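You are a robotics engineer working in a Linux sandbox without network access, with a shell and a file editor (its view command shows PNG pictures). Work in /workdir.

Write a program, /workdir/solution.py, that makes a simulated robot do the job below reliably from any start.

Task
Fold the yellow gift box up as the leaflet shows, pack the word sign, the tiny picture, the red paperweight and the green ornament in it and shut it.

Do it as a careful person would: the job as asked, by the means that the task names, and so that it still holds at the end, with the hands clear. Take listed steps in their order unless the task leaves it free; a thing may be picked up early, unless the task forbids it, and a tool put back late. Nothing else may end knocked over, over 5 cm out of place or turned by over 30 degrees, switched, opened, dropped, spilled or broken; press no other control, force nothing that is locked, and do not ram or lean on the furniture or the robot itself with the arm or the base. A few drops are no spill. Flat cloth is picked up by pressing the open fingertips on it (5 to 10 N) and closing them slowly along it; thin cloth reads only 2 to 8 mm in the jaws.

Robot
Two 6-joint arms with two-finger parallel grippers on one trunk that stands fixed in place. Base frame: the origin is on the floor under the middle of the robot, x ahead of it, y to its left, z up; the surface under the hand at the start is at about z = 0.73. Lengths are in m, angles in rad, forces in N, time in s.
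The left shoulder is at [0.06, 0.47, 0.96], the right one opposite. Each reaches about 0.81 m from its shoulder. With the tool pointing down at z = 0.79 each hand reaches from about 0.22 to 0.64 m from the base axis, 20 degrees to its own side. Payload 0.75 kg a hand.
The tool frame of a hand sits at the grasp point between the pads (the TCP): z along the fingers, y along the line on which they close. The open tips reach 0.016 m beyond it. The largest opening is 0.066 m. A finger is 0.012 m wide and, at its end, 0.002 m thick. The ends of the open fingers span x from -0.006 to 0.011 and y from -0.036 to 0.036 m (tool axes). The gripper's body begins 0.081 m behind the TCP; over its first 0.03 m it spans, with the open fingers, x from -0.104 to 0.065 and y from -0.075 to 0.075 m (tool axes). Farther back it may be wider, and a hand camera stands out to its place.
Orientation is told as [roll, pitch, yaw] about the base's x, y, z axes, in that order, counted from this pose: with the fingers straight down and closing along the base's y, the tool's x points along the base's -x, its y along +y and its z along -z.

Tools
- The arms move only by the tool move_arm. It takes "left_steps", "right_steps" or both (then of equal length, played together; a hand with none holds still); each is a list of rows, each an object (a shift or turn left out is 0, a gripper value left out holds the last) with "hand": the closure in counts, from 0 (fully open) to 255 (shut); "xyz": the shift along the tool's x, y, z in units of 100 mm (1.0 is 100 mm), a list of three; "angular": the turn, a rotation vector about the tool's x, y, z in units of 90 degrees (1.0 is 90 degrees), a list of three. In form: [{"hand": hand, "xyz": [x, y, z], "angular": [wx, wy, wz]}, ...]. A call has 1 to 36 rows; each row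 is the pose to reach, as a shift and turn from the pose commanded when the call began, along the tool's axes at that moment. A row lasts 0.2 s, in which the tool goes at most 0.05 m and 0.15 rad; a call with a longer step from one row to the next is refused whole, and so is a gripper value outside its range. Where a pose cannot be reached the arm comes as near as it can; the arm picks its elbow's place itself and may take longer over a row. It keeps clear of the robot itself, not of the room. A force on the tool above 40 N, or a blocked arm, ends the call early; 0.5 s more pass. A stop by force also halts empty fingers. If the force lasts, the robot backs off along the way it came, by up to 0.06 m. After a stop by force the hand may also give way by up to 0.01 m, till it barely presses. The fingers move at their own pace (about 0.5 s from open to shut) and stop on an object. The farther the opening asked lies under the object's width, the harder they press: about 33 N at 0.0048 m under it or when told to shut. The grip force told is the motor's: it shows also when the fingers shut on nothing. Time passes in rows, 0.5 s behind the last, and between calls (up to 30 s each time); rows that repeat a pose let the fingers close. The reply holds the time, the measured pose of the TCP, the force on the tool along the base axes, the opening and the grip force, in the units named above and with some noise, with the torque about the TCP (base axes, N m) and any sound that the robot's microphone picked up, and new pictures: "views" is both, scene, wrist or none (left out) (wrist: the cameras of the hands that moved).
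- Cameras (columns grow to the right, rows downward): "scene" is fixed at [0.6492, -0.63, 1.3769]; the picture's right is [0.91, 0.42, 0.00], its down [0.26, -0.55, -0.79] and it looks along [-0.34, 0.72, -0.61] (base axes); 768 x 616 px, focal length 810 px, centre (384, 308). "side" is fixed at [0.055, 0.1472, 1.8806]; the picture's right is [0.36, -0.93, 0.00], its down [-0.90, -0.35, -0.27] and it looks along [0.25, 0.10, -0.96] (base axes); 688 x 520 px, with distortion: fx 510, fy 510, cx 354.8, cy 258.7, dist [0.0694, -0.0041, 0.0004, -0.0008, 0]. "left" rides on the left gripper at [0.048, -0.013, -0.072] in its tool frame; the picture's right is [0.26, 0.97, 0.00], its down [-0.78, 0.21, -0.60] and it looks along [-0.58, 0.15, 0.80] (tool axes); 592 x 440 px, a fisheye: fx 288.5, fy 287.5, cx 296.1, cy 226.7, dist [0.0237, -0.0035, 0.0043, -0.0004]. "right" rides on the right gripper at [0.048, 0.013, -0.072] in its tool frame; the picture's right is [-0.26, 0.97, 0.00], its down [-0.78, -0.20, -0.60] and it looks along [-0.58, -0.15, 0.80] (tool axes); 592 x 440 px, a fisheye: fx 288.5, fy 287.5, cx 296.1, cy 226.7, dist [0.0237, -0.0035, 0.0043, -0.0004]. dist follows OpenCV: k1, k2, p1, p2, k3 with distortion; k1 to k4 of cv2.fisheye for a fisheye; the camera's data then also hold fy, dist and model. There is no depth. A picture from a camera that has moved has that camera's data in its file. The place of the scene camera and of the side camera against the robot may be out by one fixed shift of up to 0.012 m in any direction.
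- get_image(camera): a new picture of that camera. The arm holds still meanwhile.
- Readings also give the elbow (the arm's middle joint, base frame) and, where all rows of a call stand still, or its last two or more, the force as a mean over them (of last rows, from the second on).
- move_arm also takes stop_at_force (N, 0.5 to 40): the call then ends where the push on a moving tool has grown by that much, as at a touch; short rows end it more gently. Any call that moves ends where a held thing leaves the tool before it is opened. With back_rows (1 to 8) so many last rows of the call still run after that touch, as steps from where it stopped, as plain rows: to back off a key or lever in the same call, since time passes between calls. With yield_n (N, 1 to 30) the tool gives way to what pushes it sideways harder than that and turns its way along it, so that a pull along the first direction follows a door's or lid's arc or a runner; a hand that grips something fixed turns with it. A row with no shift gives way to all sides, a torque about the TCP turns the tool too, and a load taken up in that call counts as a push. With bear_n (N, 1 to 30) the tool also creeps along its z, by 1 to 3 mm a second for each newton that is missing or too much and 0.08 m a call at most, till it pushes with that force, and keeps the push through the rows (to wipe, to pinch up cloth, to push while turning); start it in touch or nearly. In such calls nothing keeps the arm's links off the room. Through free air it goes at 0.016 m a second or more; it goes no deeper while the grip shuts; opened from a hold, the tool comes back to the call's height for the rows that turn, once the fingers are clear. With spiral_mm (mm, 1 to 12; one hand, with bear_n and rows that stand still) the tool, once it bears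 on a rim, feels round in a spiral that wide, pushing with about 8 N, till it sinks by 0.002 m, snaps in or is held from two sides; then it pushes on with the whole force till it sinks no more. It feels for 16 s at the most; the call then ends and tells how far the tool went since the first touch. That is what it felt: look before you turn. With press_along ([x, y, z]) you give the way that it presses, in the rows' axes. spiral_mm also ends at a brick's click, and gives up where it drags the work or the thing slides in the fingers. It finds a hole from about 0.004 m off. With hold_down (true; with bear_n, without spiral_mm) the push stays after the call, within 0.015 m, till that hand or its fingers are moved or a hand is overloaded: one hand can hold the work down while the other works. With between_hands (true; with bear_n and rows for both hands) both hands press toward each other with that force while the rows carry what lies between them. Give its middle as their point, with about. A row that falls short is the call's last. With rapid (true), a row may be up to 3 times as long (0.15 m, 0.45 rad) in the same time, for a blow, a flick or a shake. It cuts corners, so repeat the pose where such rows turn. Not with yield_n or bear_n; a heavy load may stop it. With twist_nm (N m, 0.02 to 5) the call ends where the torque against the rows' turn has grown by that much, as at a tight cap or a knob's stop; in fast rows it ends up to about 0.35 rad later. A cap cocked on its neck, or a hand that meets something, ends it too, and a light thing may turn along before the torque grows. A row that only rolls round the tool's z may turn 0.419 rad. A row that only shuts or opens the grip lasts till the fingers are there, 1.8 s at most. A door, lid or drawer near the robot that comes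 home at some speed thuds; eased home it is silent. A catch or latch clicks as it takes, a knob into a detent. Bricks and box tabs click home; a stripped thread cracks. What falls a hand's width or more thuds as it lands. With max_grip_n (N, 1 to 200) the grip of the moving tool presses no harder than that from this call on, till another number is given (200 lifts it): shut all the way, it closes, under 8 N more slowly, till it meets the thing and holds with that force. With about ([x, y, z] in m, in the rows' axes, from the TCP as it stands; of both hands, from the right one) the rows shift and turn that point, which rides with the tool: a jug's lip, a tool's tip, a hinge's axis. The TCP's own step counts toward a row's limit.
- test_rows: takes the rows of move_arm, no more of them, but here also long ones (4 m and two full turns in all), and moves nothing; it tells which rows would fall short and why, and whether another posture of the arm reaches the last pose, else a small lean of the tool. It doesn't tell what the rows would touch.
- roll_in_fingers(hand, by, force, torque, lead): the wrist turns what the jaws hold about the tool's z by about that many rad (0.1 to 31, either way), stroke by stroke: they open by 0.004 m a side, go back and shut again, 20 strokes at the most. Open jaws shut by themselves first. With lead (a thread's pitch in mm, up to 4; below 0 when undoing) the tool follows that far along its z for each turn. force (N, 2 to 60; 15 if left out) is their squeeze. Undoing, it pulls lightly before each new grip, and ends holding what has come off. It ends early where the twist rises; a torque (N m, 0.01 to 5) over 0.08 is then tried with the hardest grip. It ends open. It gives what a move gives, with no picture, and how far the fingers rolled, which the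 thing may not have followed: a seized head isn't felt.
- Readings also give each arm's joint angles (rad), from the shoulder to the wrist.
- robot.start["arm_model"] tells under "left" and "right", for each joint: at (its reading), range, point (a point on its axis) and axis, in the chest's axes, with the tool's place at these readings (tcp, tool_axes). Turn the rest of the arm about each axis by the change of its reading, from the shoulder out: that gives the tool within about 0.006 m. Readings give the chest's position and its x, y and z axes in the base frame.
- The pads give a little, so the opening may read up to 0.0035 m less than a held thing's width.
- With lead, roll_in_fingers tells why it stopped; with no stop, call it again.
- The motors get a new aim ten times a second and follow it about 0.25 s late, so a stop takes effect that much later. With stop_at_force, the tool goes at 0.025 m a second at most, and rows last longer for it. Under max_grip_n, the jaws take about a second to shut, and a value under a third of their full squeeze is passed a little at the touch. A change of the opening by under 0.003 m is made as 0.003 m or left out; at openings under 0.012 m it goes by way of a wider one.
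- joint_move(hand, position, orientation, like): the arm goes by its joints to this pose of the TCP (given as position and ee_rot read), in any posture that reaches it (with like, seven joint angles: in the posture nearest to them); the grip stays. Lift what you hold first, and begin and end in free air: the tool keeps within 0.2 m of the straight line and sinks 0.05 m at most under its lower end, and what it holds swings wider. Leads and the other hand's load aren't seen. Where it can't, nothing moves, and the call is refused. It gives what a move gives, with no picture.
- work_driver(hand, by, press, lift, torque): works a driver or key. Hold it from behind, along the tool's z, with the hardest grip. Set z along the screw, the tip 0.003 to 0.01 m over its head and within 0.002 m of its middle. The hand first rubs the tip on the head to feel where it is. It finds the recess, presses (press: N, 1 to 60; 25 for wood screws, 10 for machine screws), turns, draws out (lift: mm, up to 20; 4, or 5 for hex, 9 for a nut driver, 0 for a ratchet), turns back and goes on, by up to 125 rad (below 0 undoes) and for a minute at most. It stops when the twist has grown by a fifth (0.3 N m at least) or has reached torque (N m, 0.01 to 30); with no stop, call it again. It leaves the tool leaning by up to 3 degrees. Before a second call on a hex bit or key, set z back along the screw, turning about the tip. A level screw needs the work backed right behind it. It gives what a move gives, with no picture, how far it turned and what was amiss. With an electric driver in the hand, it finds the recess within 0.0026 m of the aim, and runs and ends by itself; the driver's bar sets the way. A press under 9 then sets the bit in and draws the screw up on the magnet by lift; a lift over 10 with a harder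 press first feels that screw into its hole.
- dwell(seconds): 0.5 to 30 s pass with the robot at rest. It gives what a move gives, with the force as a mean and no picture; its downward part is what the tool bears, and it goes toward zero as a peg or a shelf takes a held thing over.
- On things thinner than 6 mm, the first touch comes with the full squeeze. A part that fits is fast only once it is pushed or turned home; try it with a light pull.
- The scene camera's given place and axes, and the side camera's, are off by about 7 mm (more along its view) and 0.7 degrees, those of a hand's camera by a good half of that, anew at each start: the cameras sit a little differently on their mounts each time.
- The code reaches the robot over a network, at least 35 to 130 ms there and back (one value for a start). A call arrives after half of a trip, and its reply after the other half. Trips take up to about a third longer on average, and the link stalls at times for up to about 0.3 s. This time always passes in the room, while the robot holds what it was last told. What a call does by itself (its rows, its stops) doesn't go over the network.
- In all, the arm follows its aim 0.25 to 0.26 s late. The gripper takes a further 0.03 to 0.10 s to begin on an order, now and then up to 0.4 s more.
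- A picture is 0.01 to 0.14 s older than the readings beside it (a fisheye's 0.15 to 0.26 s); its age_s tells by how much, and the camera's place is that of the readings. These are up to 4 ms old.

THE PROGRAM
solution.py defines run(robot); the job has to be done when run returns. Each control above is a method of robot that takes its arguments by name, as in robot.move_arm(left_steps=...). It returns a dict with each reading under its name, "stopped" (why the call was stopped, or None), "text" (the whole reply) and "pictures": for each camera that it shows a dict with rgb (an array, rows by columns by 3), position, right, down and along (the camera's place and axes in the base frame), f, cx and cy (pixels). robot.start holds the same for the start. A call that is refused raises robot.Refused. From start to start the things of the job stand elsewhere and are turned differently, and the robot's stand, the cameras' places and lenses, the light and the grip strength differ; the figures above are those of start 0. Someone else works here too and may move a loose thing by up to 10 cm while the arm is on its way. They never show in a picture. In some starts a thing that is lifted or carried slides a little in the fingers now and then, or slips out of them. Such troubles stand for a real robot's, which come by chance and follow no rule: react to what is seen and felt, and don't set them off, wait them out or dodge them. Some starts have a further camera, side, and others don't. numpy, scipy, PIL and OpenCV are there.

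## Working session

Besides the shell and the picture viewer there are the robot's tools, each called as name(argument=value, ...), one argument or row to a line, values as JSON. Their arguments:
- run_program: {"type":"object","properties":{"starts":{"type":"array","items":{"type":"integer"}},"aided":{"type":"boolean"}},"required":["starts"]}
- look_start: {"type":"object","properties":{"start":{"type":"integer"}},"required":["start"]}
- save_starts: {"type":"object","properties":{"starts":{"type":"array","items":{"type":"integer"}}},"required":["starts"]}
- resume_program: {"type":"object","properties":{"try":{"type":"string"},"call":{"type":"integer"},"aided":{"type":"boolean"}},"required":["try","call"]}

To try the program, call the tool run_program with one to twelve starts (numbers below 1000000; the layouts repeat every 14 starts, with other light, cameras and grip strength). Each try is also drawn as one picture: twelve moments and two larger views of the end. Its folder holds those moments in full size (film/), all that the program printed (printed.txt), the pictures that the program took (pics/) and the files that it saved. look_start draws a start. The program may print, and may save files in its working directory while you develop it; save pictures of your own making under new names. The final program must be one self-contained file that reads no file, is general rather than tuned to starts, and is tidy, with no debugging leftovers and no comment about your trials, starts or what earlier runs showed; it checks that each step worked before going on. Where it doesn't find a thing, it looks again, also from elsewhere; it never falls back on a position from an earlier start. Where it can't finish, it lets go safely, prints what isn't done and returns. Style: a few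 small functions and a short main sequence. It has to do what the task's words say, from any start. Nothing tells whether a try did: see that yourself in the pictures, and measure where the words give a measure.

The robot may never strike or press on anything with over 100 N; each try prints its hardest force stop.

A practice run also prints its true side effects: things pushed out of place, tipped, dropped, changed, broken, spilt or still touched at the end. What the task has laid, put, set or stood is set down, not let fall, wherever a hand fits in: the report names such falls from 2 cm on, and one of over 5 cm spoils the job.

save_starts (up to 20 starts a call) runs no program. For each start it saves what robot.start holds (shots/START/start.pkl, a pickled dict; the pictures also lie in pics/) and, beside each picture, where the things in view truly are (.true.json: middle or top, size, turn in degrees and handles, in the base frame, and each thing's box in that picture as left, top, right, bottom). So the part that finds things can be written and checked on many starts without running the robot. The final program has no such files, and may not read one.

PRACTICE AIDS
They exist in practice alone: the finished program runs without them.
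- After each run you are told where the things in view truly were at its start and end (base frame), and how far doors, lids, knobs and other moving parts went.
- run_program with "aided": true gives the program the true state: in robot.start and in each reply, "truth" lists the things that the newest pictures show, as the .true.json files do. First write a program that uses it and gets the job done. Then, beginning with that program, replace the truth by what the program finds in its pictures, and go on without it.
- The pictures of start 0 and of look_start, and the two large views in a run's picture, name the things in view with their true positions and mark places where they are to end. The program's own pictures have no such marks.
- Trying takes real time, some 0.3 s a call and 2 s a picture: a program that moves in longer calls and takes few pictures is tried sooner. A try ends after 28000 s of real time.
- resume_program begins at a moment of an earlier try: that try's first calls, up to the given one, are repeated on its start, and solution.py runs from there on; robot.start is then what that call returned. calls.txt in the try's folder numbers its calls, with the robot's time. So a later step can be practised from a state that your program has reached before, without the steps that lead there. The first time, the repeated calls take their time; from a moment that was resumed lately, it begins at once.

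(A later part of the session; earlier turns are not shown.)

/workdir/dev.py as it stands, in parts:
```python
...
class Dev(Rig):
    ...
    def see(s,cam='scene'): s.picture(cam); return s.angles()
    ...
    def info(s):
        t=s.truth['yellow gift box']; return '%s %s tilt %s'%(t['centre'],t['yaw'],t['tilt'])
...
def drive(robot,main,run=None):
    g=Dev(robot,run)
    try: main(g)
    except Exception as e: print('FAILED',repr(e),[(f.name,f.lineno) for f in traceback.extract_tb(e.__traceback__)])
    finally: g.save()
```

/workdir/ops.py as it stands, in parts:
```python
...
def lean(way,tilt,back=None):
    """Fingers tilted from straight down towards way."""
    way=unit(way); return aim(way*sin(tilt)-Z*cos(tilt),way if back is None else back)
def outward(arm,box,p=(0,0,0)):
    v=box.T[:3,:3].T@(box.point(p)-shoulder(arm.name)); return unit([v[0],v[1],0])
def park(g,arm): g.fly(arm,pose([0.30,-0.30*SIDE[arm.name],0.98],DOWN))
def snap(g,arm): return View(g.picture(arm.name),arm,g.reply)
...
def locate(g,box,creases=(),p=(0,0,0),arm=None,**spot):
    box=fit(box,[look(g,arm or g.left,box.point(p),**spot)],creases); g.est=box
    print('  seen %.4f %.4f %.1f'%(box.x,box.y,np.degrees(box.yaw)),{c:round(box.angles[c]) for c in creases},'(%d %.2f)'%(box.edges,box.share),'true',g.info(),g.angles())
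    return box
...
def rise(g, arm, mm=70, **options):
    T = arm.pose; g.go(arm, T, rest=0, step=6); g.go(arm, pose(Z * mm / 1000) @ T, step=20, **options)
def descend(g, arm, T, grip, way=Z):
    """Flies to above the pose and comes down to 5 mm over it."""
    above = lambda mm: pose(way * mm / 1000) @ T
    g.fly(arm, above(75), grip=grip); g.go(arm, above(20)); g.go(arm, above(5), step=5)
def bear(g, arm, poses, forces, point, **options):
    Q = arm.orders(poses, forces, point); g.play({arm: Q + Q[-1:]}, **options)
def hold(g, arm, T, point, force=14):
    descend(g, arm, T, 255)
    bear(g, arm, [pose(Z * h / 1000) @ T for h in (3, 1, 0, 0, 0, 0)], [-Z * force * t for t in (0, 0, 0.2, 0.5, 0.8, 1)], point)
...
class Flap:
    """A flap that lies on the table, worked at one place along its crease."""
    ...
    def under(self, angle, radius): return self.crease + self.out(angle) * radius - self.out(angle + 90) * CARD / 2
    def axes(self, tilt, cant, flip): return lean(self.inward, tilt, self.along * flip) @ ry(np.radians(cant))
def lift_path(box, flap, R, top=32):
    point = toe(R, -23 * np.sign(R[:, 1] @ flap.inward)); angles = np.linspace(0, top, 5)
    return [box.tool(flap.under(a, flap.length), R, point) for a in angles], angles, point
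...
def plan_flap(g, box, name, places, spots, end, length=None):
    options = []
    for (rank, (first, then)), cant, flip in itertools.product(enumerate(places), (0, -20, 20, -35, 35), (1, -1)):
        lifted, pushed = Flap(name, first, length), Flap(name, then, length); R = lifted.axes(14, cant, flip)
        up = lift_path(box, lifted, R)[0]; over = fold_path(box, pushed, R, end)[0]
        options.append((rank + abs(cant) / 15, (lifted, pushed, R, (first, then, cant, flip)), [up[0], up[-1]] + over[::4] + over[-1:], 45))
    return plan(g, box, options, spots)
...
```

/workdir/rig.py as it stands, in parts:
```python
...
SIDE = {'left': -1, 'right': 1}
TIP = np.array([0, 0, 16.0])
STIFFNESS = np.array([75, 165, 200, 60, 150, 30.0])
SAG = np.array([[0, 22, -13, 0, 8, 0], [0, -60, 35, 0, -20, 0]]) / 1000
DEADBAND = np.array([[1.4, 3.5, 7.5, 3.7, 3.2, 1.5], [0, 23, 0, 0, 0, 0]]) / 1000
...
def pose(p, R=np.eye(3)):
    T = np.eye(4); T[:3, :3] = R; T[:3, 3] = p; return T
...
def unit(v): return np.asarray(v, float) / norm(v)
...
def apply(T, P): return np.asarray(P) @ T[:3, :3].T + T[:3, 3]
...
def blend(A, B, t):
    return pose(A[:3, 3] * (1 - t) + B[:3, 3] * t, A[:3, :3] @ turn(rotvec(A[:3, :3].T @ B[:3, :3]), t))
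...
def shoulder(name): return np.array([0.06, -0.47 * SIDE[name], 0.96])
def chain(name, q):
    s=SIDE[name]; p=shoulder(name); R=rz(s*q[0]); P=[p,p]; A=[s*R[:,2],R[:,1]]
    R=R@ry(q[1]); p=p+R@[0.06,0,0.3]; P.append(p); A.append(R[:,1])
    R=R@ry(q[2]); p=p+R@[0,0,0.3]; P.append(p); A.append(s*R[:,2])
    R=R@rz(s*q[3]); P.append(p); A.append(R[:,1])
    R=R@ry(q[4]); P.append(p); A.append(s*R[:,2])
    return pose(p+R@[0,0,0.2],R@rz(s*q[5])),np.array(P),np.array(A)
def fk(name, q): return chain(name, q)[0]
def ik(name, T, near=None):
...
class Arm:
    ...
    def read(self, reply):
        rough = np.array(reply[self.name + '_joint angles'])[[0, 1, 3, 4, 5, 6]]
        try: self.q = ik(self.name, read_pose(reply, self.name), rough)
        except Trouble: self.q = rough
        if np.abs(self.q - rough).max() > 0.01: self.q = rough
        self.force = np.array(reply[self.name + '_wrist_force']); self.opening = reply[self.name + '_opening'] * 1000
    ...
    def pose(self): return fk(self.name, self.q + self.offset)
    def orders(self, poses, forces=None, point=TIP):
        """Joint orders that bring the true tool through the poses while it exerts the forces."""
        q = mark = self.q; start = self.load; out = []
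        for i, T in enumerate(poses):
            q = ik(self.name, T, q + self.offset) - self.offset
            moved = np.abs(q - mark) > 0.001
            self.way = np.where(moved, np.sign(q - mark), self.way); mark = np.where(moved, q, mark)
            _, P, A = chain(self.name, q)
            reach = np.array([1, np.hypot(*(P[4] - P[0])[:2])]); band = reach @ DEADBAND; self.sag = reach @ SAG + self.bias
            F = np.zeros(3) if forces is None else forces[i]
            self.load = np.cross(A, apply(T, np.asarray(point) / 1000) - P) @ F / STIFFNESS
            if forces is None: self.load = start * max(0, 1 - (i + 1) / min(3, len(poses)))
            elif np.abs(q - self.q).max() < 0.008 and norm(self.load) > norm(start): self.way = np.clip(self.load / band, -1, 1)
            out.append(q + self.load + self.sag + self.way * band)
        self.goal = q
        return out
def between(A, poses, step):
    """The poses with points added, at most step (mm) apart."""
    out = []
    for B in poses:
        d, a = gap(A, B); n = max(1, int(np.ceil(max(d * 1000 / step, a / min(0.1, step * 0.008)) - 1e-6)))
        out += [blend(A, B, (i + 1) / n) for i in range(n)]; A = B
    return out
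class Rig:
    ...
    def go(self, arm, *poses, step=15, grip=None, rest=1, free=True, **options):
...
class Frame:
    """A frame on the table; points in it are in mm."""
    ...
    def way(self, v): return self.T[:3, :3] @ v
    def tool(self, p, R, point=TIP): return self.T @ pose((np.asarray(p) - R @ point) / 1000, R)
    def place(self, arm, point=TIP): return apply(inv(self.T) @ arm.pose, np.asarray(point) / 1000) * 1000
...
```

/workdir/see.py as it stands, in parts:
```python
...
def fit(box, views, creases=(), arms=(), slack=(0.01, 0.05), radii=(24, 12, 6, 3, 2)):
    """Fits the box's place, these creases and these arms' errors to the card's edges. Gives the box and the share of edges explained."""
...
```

```bash
cd /workdir && cat > solution.py <<'E'
import sys; sys.path.insert(0,'/workdir')
from dev import *; from ops import *
def run(robot): drive(robot,main,'016_start1')
def main(g):
    box=g.est; park(g,g.left); box=locate(g,box); name='left side'
    arm,_,other,T,pt=plan_flap(g,box,('side',-1),[(10,10)],[(0,10)],132); park(g,arm); hold(g,other,T,pt,17); print(box.place(other,pt),other.force)
    for tilt,cant,ff in ((14,35,12),(14,15,12),(8,15,12),(14,0,12),(8,0,12),(8,0,0)):
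        flap=Flap(('side',-1),10); R=flap.axes(tilt,cant,1); force=12
        poses,angles,point=lift_path(box,flap,R,20); wide=point+(0,np.sign(point[1])*10,0)
        start=box.tool(flap.under(0,flap.length+4),R,wide); push=box.way(flap.inward)*ff
        descend(g,arm,start,0); bear(g,arm,[pose(Z*h/1000)@start for h in (3,1,0)],[-Z*f for f in (0,1,3)],wide)
        def where(t):
            g.see('left'); p=box.place(arm,point*(1,arm.opening/46,1))-flap.under(0,flap.length); print(t,'%.1f,%.1f o%.0f %.0fN a%.1f'%(p@flap.inward,p[2],arm.opening,g.reply['left_grasp_force'],g.truth[name]['now']),end='; ')
        print((tilt,cant,ff),end=' '); where('down'); arm.grip=255
        bear(g,arm,[blend(start,poses[0],min(1,t)) for t in np.linspace(.2,1.4,7)],[push*min(1,t)-Z*5 for t in np.linspace(.2,1.4,7)],point,max_grip_n=force); where('seat')
        for T,a in zip(poses,angles):
            bear(g,arm,[T]*2,[box.way(flap.out(a+90)*min(2.5,a/10)-flap.out(a)*ff)]*2,point); where('%d:'%a)
            if arm.opening<15: break
        arm.grip=0; g.go(arm,pose(box.way(-flap.inward*.015))@poses[-1],step=8,max_grip_n=200); rise(g,arm,50,views='wrist'); print('->',g.angles(),g.info())
        t=g.truth['yellow gift box']; box=fit(box,[snap(g,arm)])
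        if g.truth[name]['now']>3: break
E
```

```text
(no output)
```

resume_program(
  try="runs/016_start1",
  call=36,
  aided=true,
)

```text
start 1: the program ran to its end; ended at 173 s after 48 calls; force stops 1, the hardest at 40 N; side effects: none; picture: runs/026_start1/film.png
truly, at the start (base frame, m): yellow gift box middle [0.292, 0.093, 0.731], turned -47.0 degrees; word sign middle [0.559, -0.056, 0.75], turned -60.0 degrees; yellow gift box inside top [0.293, 0.094, 0.733], turned -47.0 degrees; tiny picture middle [0.596, -0.151, 0.748], turned -74.0 degrees; red paperweight middle [0.466, -0.092, 0.751], turned -52.0 degrees; green ornament middle [0.504, -0.179, 0.75], turned -86.0 degrees; yellow gift box back wall middle [0.358, 0.154, 0.731], turned to -0.0 degrees (shut 90.0, open 0.0); yellow gift box right back ear middle [0.429, 0.076, 0.731], turned to 0.0 degrees (shut 90.0, open 0.0); yellow gift box right side middle [0.363, 0.015, 0.731], turned to 0.0 degrees (shut 90.0, open 0.0); yellow gift box left back ear middle [0.287, 0.231, 0.731], turned to 0.0 degrees (shut 90.0, open 0.0); yellow gift box lid middle [0.421, 0.211, 0.731], turned to -0.0 degrees (shut 90.0, open 0.0); yellow gift box left side middle [0.221, 0.17, 0.731], turned to 0.0 degrees (shut 90.0, open 0.0); yellow gift box right front ear middle [0.296, -0.046, 0.731], turned to 0.0 degrees (shut 90.0, open 0.0); yellow gift box front wall middle [0.225, 0.032, 0.731], turned to -0.0 degrees (shut 90.0, open 0.0); yellow gift box right lid wing middle [0.488, 0.143, 0.731], turned to 0.0 degrees (shut 90.0, open 0.0); yellow gift box left lid wing middle [0.358, 0.283, 0.731], turned to 0.0 degrees (shut 90.0, open 0.0)
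truly, at the end (base frame, m): yellow gift box middle [0.342, 0.122, 0.731], turned -47.0 degrees; word sign middle [0.559, -0.056, 0.75], turned -60.0 degrees; yellow gift box inside top [0.343, 0.123, 0.733], turned -47.0 degrees; tiny picture middle [0.596, -0.151, 0.748], turned -74.0 degrees; red paperweight middle [0.466, -0.092, 0.751], turned -52.0 degrees; green ornament middle [0.504, -0.179, 0.75], turned -86.0 degrees; yellow gift box left side middle [0.27, 0.199, 0.732], turned to 0.9 degrees (shut 90.0, open 0.0); yellow gift box left back ear middle [0.336, 0.26, 0.732], turned to 1.3 degrees (shut 90.0, open 0.0); yellow gift box back wall middle [0.408, 0.183, 0.732], turned to 0.2 degrees (shut 90.0, open 0.0); yellow gift box front wall middle [0.275, 0.06, 0.732], turned to 0.7 degrees (shut 90.0, open 0.0); yellow gift box left front ear middle [0.203, 0.136, 0.732], turned to 0.6 degrees (shut 90.0, open 0.0); yellow gift box right side middle [0.413, 0.045, 0.732], turned to 0.5 degrees (shut 90.0, open 0.0); yellow gift box wall top middle [0.259, 0.045, 0.732], turned to -0.0 degrees (shut 90.0, open 0.0); yellow gift box right back ear middle [0.479, 0.106, 0.732], turned to 0.6 degrees (shut 90.0, open 0.0); yellow gift box right front ear middle [0.346, -0.017, 0.732], turned to 0.5 degrees (shut 90.0, open 0.0); yellow gift box inner wall middle [0.242, 0.029, 0.732], turned to -0.0 degrees (shut 90.0, open 0.0)
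truly, parts that move: yellow gift box back wall turns from 90 (shut) to 0 (open) degrees: -0 at the start, -0 to 0.3 on the way, 0.2 at the end; yellow gift box right back ear turns from 90 (shut) to 0 (open) degrees: 0 at the start, 0 to 0.6 on the way, 0.6 at the end; yellow gift box right side turns from 90 (shut) to 0 (open) degrees: 0 at the start, 0 to 0.5 on the way, 0.5 at the end; yellow gift box left back ear turns from 90 (shut) to 0 (open) degrees: 0 at the start, 0 to 1.4 on the way, 1.3 at the end; yellow gift box lid turns from 90 (shut) to 0 (open) degrees: -0 at the start, -0 to -0 on the way, -0 at the end; yellow gift box left side turns from 90 (shut) to 0 (open) degrees: 0 at the start, 0 to 0.9 on the way, 0.9 at the end; yellow gift box right front ear turns from 90 (shut) to 0 (open) degrees: 0 at the start, 0 to 0.5 on the way, 0.5 at the end; yellow gift box front wall turns from 90 (shut) to 0 (open) degrees: -0 at the start, -0 to 0.8 on the way, 0.7 at the end
restored 38 99.3 99.4 dragged
  seen 0.3293 0.1346 -47.4 {} (274 0.97) true [0.324, 0.127, 0.731] -48.0 tilt 0 
  plan 16 left (10, 10, 35, 1) hold ((0, 10), 40, 35, 45)
[0.485 9.944 3.14 ] [ -5.  -10.5  35.4]
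(14, 35, 12) down -2.8,-0.4 o66 0N a0.1; seat 1.8,-0.1 o47 7N a0.4; 0: 26.1,10.6 o24 0N a0.1; 5: 35.9,14.3 o1 0N a0.1; -> LBE=1 [0.327, 0.128, 0.731] -48.0 tilt 0
(14, 15, 12) down -6.3,-1.3 o65 0N a0.1; seat 1.4,0.3 o46 8N a0.1; 0: 19.3,7.2 o31 0N a0.1; 5: 39.7,18.7 o0 4N a0.1; -> LBE=1 RBE=1 [0.332, 0.126, 0.731] -49.0 tilt 0
(8, 15, 12) down -5.4,-1.3 o66 0N a0.1; seat 1.2,-0.9 o45 8N a0.0; 0: 6.8,-0.4 o27 9N a0.9;    >> 173s stopped in row 3 (right hand): the force on the tool passed its limit at 40 N (the readings are from after the stop); the commanded pose is now the measured one
FAILED Trouble('the arm was stopped by force') [('drive', 56), ('main', 17), ('bear', 41), ('play', 44), ('play', 121)]
```

```bash
cd /workdir && python - <<'E'
s=open('/workdir/rig.py').read()
a=s.index("        q = mark = self.q; start"); b=s.index("def between")
s=s[:a]+'''        q = self.q if forces is None else self.goal; start = self.load; out = []
        for i, T in enumerate(poses):
            before = q + self.load / 4
            q = ik(self.name, T, q + self.offset) - self.offset
            _, P, A = chain(self.name, q)
            if forces is None: self.load = start * max(0, 1 - (i + 1) / min(3, len(poses)))
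            else: self.load = np.cross(A, apply(T, np.asarray(point) / 1000) - P) @ forces[i] / STIFFNESS
            self.way = np.clip(self.way + (q + self.load / 4 - before) / 0.0012, -1, 1)
            reach = np.array([1, np.hypot(*(P[4] - P[0])[:2])]); self.sag = reach @ SAG + self.bias
            out.append(q + self.load + self.sag + self.way * (reach @ DEADBAND))
        self.goal = q
        return out
'''+s[b:]
open('/workdir/rig.py','w').write(s)
E
cat > solution.py <<'E'
import sys; sys.path.insert(0,'/workdir')
from dev import *; from ops import *
def run(robot): drive(robot,main,'016_start1')
def main(g):
    W=Frame(0,0,0); out=[]
    for arm,p,tilt in ((g.left,(330,340,0),0),(g.left,(600,290,0),15),(g.right,(600,40,0),35)):
        if arm is g.right: park(g,g.left); p=(500,20,0)
        o=outward(arm,W,p); t=np.cross(Z,o); R=lean(o,tilt); pt=toe(R); T=W.tool(p,R,pt); hold(g,arm,T,pt,12)
        for F in [-Z*f for f in (6,12,16,12)]+[-Z*12+d*f for d in (o,t) for f in (3,6,3,0,-3,-6,-3,0)]:
            bear(g,arm,[T]*2,[F]*2,pt); _,P,A=chain(arm.name,arm.q); J=np.cross(A,apply(arm.pose,pt/1000)-P)
            out.append((np.array([o,t,Z])@F,-np.array([o,t,Z])@arm.force,np.array([o,t,Z])@(W.place(arm,pt)-p),ik(arm.name,arm.command,arm.q)-arm.q,-J@arm.force))
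        rise(g,arm)
    pickle.dump(out,open('id.pkl','wb'))
    for k in range(3):
        D=out[20*k:20*k+20]; e=np.array([d[3] for d in D]); tau=np.array([d[4] for d in D])
        print('K',[round(np.polyfit(e[:,j],tau[:,j],1)[0]) for j in range(5)],[round(np.corrcoef(e[:,j],tau[:,j])[0,1],2) for j in range(5)])
        print(' '.join('%.0f,%.0f,%.0f>%.0f,%.0f,%.0f'%(*d[0],*d[1]) for d in D[:4]+D[5:12:2]+D[13:20:2])); print('  moved',np.ptp([d[2] for d in D],axis=0),[round(d[2][2],1) for d in D[:4]])
E
```

```text
(no output)
```

resume_program(
  try="runs/016_start1",
  call=36,
  aided=true,
)

```text
start 1: the program ran to its end; ended at 188 s after 60 calls; force stops 1, the hardest at 40 N; side effects: none; picture: runs/027_start1/film.png
truly, at the start (base frame, m): yellow gift box middle [0.292, 0.093, 0.731], turned -47.0 degrees; word sign middle [0.559, -0.056, 0.75], turned -60.0 degrees; yellow gift box inside top [0.293, 0.094, 0.733], turned -47.0 degrees; tiny picture middle [0.596, -0.151, 0.748], turned -74.0 degrees; red paperweight middle [0.466, -0.092, 0.751], turned -52.0 degrees; green ornament middle [0.504, -0.179, 0.75], turned -86.0 degrees; yellow gift box back wall middle [0.358, 0.154, 0.731], turned to -0.0 degrees (shut 90.0, open 0.0); yellow gift box right back ear middle [0.429, 0.076, 0.731], turned to 0.0 degrees (shut 90.0, open 0.0); yellow gift box right side middle [0.363, 0.015, 0.731], turned to 0.0 degrees (shut 90.0, open 0.0); yellow gift box left back ear middle [0.287, 0.231, 0.731], turned to 0.0 degrees (shut 90.0, open 0.0); yellow gift box lid middle [0.421, 0.211, 0.731], turned to -0.0 degrees (shut 90.0, open 0.0); yellow gift box left side middle [0.221, 0.17, 0.731], turned to 0.0 degrees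 (shut 90.0, open 0.0); yellow gift box right front ear middle [0.296, -0.046, 0.731], turned to 0.0 degrees (shut 90.0, open 0.0); yellow gift box front wall middle [0.225, 0.032, 0.731], turned to -0.0 degrees (shut 90.0, open 0.0); yellow gift box right lid wing middle [0.488, 0.143, 0.731], turned to 0.0 degrees (shut 90.0, open 0.0); yellow gift box left lid wing middle [0.358, 0.283, 0.731], turned to 0.0 degrees (shut 90.0, open 0.0)
truly, at the end (base frame, m): yellow gift box middle [0.324, 0.127, 0.731], turned -48.0 degrees; word sign middle [0.559, -0.056, 0.75], turned -60.0 degrees; yellow gift box inside top [0.326, 0.128, 0.733], turned -48.0 degrees; tiny picture middle [0.596, -0.151, 0.748], turned -74.0 degrees; red paperweight middle [0.466, -0.092, 0.751], turned -52.0 degrees; green ornament middle [0.504, -0.179, 0.75], turned -86.0 degrees; yellow gift box right side middle [0.394, 0.048, 0.732], turned to 0.1 degrees (shut 90.0, open 0.0); yellow gift box right back ear middle [0.461, 0.108, 0.732], turned to 0.1 degrees (shut 90.0, open 0.0); gift board middle [0.53, -0.113, 0.734], turned -66.0 degrees; yellow gift box right front ear middle [0.326, -0.012, 0.732], turned to 0.0 degrees (shut 90.0, open 0.0); yellow gift box right lid wing middle [0.521, 0.174, 0.732], turned to 0.0 degrees (shut 90.0, open 0.0); yellow gift box back wall middle [0.392, 0.187, 0.732], turned to 0.0 degrees (shut 90.0, open 0.0); yellow gift box lid middle [0.455, 0.244, 0.731], turned to -0.0 degrees (shut 90.0, open 0.0); yellow gift box front wall middle [0.257, 0.067, 0.732], turned to 0.0 degrees (shut 90.0, open 0.0); yellow gift box left back ear middle [0.322, 0.265, 0.732], turned to 0.1 degrees (shut 90.0, open 0.0); yellow gift box wall top middle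 [0.24, 0.052, 0.732], turned to -0.0 degrees (shut 90.0, open 0.0)
truly, parts that move: yellow gift box back wall turns from 90 (shut) to 0 (open) degrees: -0 at the start, -0 to -0 on the way, 0 at the end; yellow gift box right back ear turns from 90 (shut) to 0 (open) degrees: 0 at the start, 0 to 0.1 on the way, 0.1 at the end; yellow gift box right side turns from 90 (shut) to 0 (open) degrees: 0 at the start, 0 to 0.1 on the way, 0.1 at the end; yellow gift box left back ear turns from 90 (shut) to 0 (open) degrees: 0 at the start, 0 to 0.1 on the way, 0.1 at the end; yellow gift box lid turns from 90 (shut) to 0 (open) degrees: -0 at the start, -0 to -0 on the way, -0 at the end; yellow gift box left side turns from 90 (shut) to 0 (open) degrees: 0 at the start, 0 to 0.1 on the way, 0.1 at the end; yellow gift box right front ear turns from 90 (shut) to 0 (open) degrees: 0 at the start, 0 to 0 on the way, 0 at the end; yellow gift box front wall turns from 90 (shut) to 0 (open) degrees: -0 at the start, -0 to -0 on the way, 0 at the end
restored 38 99.3 99.4 dragged
   >> 188s stopped in row 3 (right hand): the force on the tool passed its limit at 40 N (the readings are from after the stop); the commanded pose is now the measured one
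FAILED Trouble('the arm was stopped by force') [('drive', 56), ('main', 10), ('bear', 41), ('play', 44), ('play', 119)]
```

```bash
cd /workdir && cat > an9.py <<'E'
import pickle
from rig import *
L=pickle.load(open('runs/027_start1/log.pkl','rb'))[39:]
groups=[]
for l in L:
    for n in SIDE:
        a=l['arms'][n]
        if np.abs(a['load']).max()>0:
            T=fk(n,a['q']+a['offset']); tip=apply(T,TIP/1000); _,P,A=chain(n,a['q']); J=np.cross(A,tip-P); o=unit((tip-shoulder(n))*[1,1,0]); B=np.array([o,np.cross([0,0,1],o),[0,0,1]])
            ff=np.linalg.lstsq(J,a['load']*STIFFNESS,rcond=None)[0]
            if not groups or norm(groups[-1][-1][0]-tip)>.05: groups.append([])
            groups[-1].append((tip,B@ff,-B@a['force'],ik(n,a['command'],a['q'])-a['q'],-J@a['force'],B@tip*1e3,a['way']))
for G in groups:
    e=np.array([d[3] for d in G]); tau=np.array([d[4] for d in G])
    print('K',[round(np.polyfit(e[:,j],tau[:,j],1)[0]) for j in range(5)],[float(round(np.corrcoef(e[:,j],tau[:,j])[0,1],2)) for j in range(5)])
    for d in G: print(d[1].round(),d[2].round(1),(d[5]-G[0][5]).round(1),(d[3]*1e3).round()[:5],d[6].round(1)[:3])
E
python an9.py
```

```text
K [56, 274, 319, 15, 132] [0.85, 0.96, 0.93, 0.48, 0.84]
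[ -0.  -0. -12.] [ -4.9  -0.  -24.5] [0. 0. 0.] [ -2.  28.  16. -28.   0.] [-1.  1.  1.]
[ 0. -0. -6.] [-4.5  1.8  0.5] [-0.1 -0.   0.4] [ -2.  -2.   4. -29.   0.] [-1.  -1.   0.2]
[ -0.  -0. -12.] [ -0.2   0.2 -20.1] [-0.   0.   0.1] [ -3.  28.  15. -23.   2.] [-1.  1.  1.]
[ -0.  -0. -16.] [ -3.7  -0.7 -25.6] [ 0.  0. -0.] [ -4.  35.  17. -20.   2.] [-1.  1.  1.]
[  0.  -0. -12.] [-0.2  0.4 -7.3] [-0.3 -0.   0.3] [ -2.  14.  10. -28.   1.] [-1.  -0.5  0.4]
[  3.  -0. -12.] [ 3.1 -0.5 -0.7] [0.3 0.  0.5] [ -4.   5.  -7. -21.  -5.] [-1. -1. -1.]
[  6.   0. -12.] [ 4.2 -0.9 -0.1] [6.3 0.1 1.8] [ -5.   0.  -4. -17.  -5.] [-1. -1. -1.]
[  3.  -0. -12.] [-3.4  0.2 -4.9] [ 2.5 -0.1  0.5] [ -4.  12.   9. -24.   3.] [-1.  -0.1  0.5]
[  0.  -0. -12.] [ -4.9  -0.  -10.2] [ 2.4 -0.1  0.3] [ -6.  25.  19. -18.  11.] [-1.   0.7  1. ]
[ -3.   0. -12.] [-10.8  -0.1 -15.8] [ 2.5 -0.1  0.3] [ -6.  31.  27. -15.  16.] [-1.  1.  1.]
[ -6.  -0. -12.] [-16.7   0.8 -19.6] [ 2.4 -0.1  0.1] [ -4.  35.  34. -22.  21.] [-1.  1.  1.]
[ -3.  -0. -12.] [ -3.9   0.3 -11.2] [ 2.4 -0.1  0.4] [ -5.  22.  17. -20.  10.] [-1.   0.1 -0.5]
[  0.  -0. -12.] [ 2.1 -0.7 -5.2] [ 2.5 -0.1  0.5] [ -5.   9.   6. -21.   2.] [-1.  -0.7 -1. ]
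[  0.   3. -12.] [ 0.9  3.9 -2.9] [ 2.6 -0.   0.5] [-16.   9.   6. -26.   2.] [-1.  -0.7 -1. ]
[  0.   6. -12.] [-0.7  3.9 -4.3] [4.2 0.5 0.5] [-24.   9.   7. -33.   2.] [-1.  -0.7 -0.9]
[  0.   3. -12.] [ 1.6  2.7 -4. ] [4.2 0.5 0.5] [ -9.   9.   8. -27.   1.] [ 1.  -0.7 -1. ]
[  0.  -0. -12.] [ 2.5  0.  -4.2] [3.8 0.4 0.5] [  2.   8.   7. -19.   1.] [ 1.  -0.7 -1. ]
[  0.  -3. -12.] [-0.8 -3.1 -3.4] [3.6 0.3 0.6] [ 15.   8.   7. -19.   0.] [ 1.  -0.8 -1. ]
[  0.  -6. -12.] [ 0.1 -0.3 -1.1] [-11.5  -4.7   0.6] [ -4.   8.   7. -15.  -6.] [ 1.  -0.8 -1. ]
[  0.  -3. -12.] [ 0.2  0.3 -2.4] [-6.3 -2.7  0.3] [ -9.   8.   7. -14.  -3.] [-1.  -0.8 -1. ]
[  0.   0. -12.] [-2.2  3.1 -3.6] [-3.6 -1.7  0.4] [-17.   9.   7. -17.  -4.] [-1.  -0.7 -0.9]
K [74, 292, 344, 34, 85] [0.97, 0.95, 0.91, 0.85, 0.54]
[  0.   0. -12.] [ -2.6   0.6 -20.3] [0. 0. 0.] [ -4.  39.  32. -14.   2.] [-1.  1.  1.]
[ 0. -0. -6.] [ 8.8  0.2 -0.1] [-1.8 -0.   0.4] [ -4. -11.   9. -18. -12.] [-1.  -1.  -0.9]
[  0.  -0. -12.] [ -4.7   0.5 -22.2] [-1.4 -0.  -0.4] [ -4.  38.  34. -16.  -8.] [-1.  1.  1.]
[  0.   0. -16.] [ -7.7  -0.3 -29.9] [-1.1  0.  -0.7] [ -5.  51.  40. -10.  -3.] [-1.  1.  1.]
[  0.  -0. -12.] [ -7.7   0.2 -10. ] [-1.6 -0.   0. ] [ -3.   9.  21. -19.  -4.] [-1.  -1.  -0.3]
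[  3.  -0. -12.] [ 6.8  0.3 -7.4] [-1.8 -0.   0. ] [ -4.   6.   9. -16. -10.] [-1. -1. -1.]
[  6.   0. -12.] [ 4.8  0.5 -3.6] [-0.2 -0.   0.5] [ -5.   2.   3. -12.  -8.] [-1. -1. -1.]
[  3.  -0. -12.] [ -0.    0.6 -10.4] [ 0.  -0.   0.2] [ -3.  19.  16. -22.   4.] [-1.  -0.1  0.2]
[  0.  -0. -12.] [ -4.7  -0.2 -19.1] [ 0.1 -0.  -0.1] [ -3.  36.  29. -21.  11.] [-1.   0.7  1. ]
[ -3.  -0. -12.] [ -5.   -0.5 -20.3] [ 0.2 -0.  -0.2] [ -4.  44.  34. -15.  17.] [-1.  1.  1.]
[ -6.  -0. -12.] [ -6.6   0.5 -21.3] [ 0.2 -0.  -0.2] [ -3.  48.  40. -17.  21.] [-1.  1.  1.]
[ -3.  -0. -12.] [ -0.6   1.3 -13.7] [ 0.1 -0.   0.1] [ -3.  31.  26. -17.  12.] [-1.   0.1 -0.2]
[  0.  -0. -12.] [ 5.  -0.4 -6.8] [-0.5 -0.   0.2] [ -4.  13.  16. -16.  -1.] [-1.  -0.7 -1. ]
[  0.   3. -12.] [-3.3  3.2 -9.5] [-0.4 -0.   0.1] [-26.  13.  16. -28.  -1.] [-1.  -0.7 -1. ]
[  0.   6. -12.] [-1.5  6.6 -8.1] [-0.2  0.   0.1] [-48.  13.  16. -34.  -1.] [-1.  -0.7 -1. ]
[  0.   3. -12.] [-2.5  2.1 -8.7] [-0.2  0.   0.1] [-23.  13.  17. -21.  -1.] [ 1.  -0.7 -1. ]
[  0.  -0. -12.] [-1.  -0.5 -9.6] [-0.3 -0.   0.1] [ -0.  12.  17. -13.  -1.] [ 1.  -0.7 -1. ]
[  0.  -3. -12.] [ 0.3 -3.6 -9.9] [-0.5 -0.   0.2] [21. 12. 16. -0. -1.] [ 1.  -0.8 -1. ]
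[  0.  -6. -12.] [ 4.9 -5.1 -7.8] [-1.2 -0.2  0.3] [42. 11. 18.  6. -5.] [ 1.  -0.8 -1. ]
[  0.  -3. -12.] [ 4.9 -2.4 -7.6] [-1.3 -0.2  0.2] [ 18.  11.  20. -11.  -8.] [-1.  -0.8 -1. ]
[  0.  -0. -12.] [-2.5 -0.5 -9.6] [-1.2 -0.1  0.1] [ -4.  11.  21. -23.  -8.] [-1.  -0.7 -1. ]
K [-118, 277, 387, 28, 303] [-0.51, 1.0, 0.99, 0.36, 0.97]
[  0.  -0. -12.] [  7.4  -0.7 -30.3] [0. 0. 0.] [-2. 59. 33. -5.  0.] [-1.  1.  1.]
[ 0.  0. -6.] [10.3 -0.2 -6.7] [-0.3  0.4 -0.4] [ -3.   2.  10.  -5. -10.] [-1. -1. -1.]
[  0.   0. -12.] [ 13.1  -0.3 -31.2] [ 0. -0.  0.] [-1. 60. 33. -8.  0.] [-1.  1.  1.]
```

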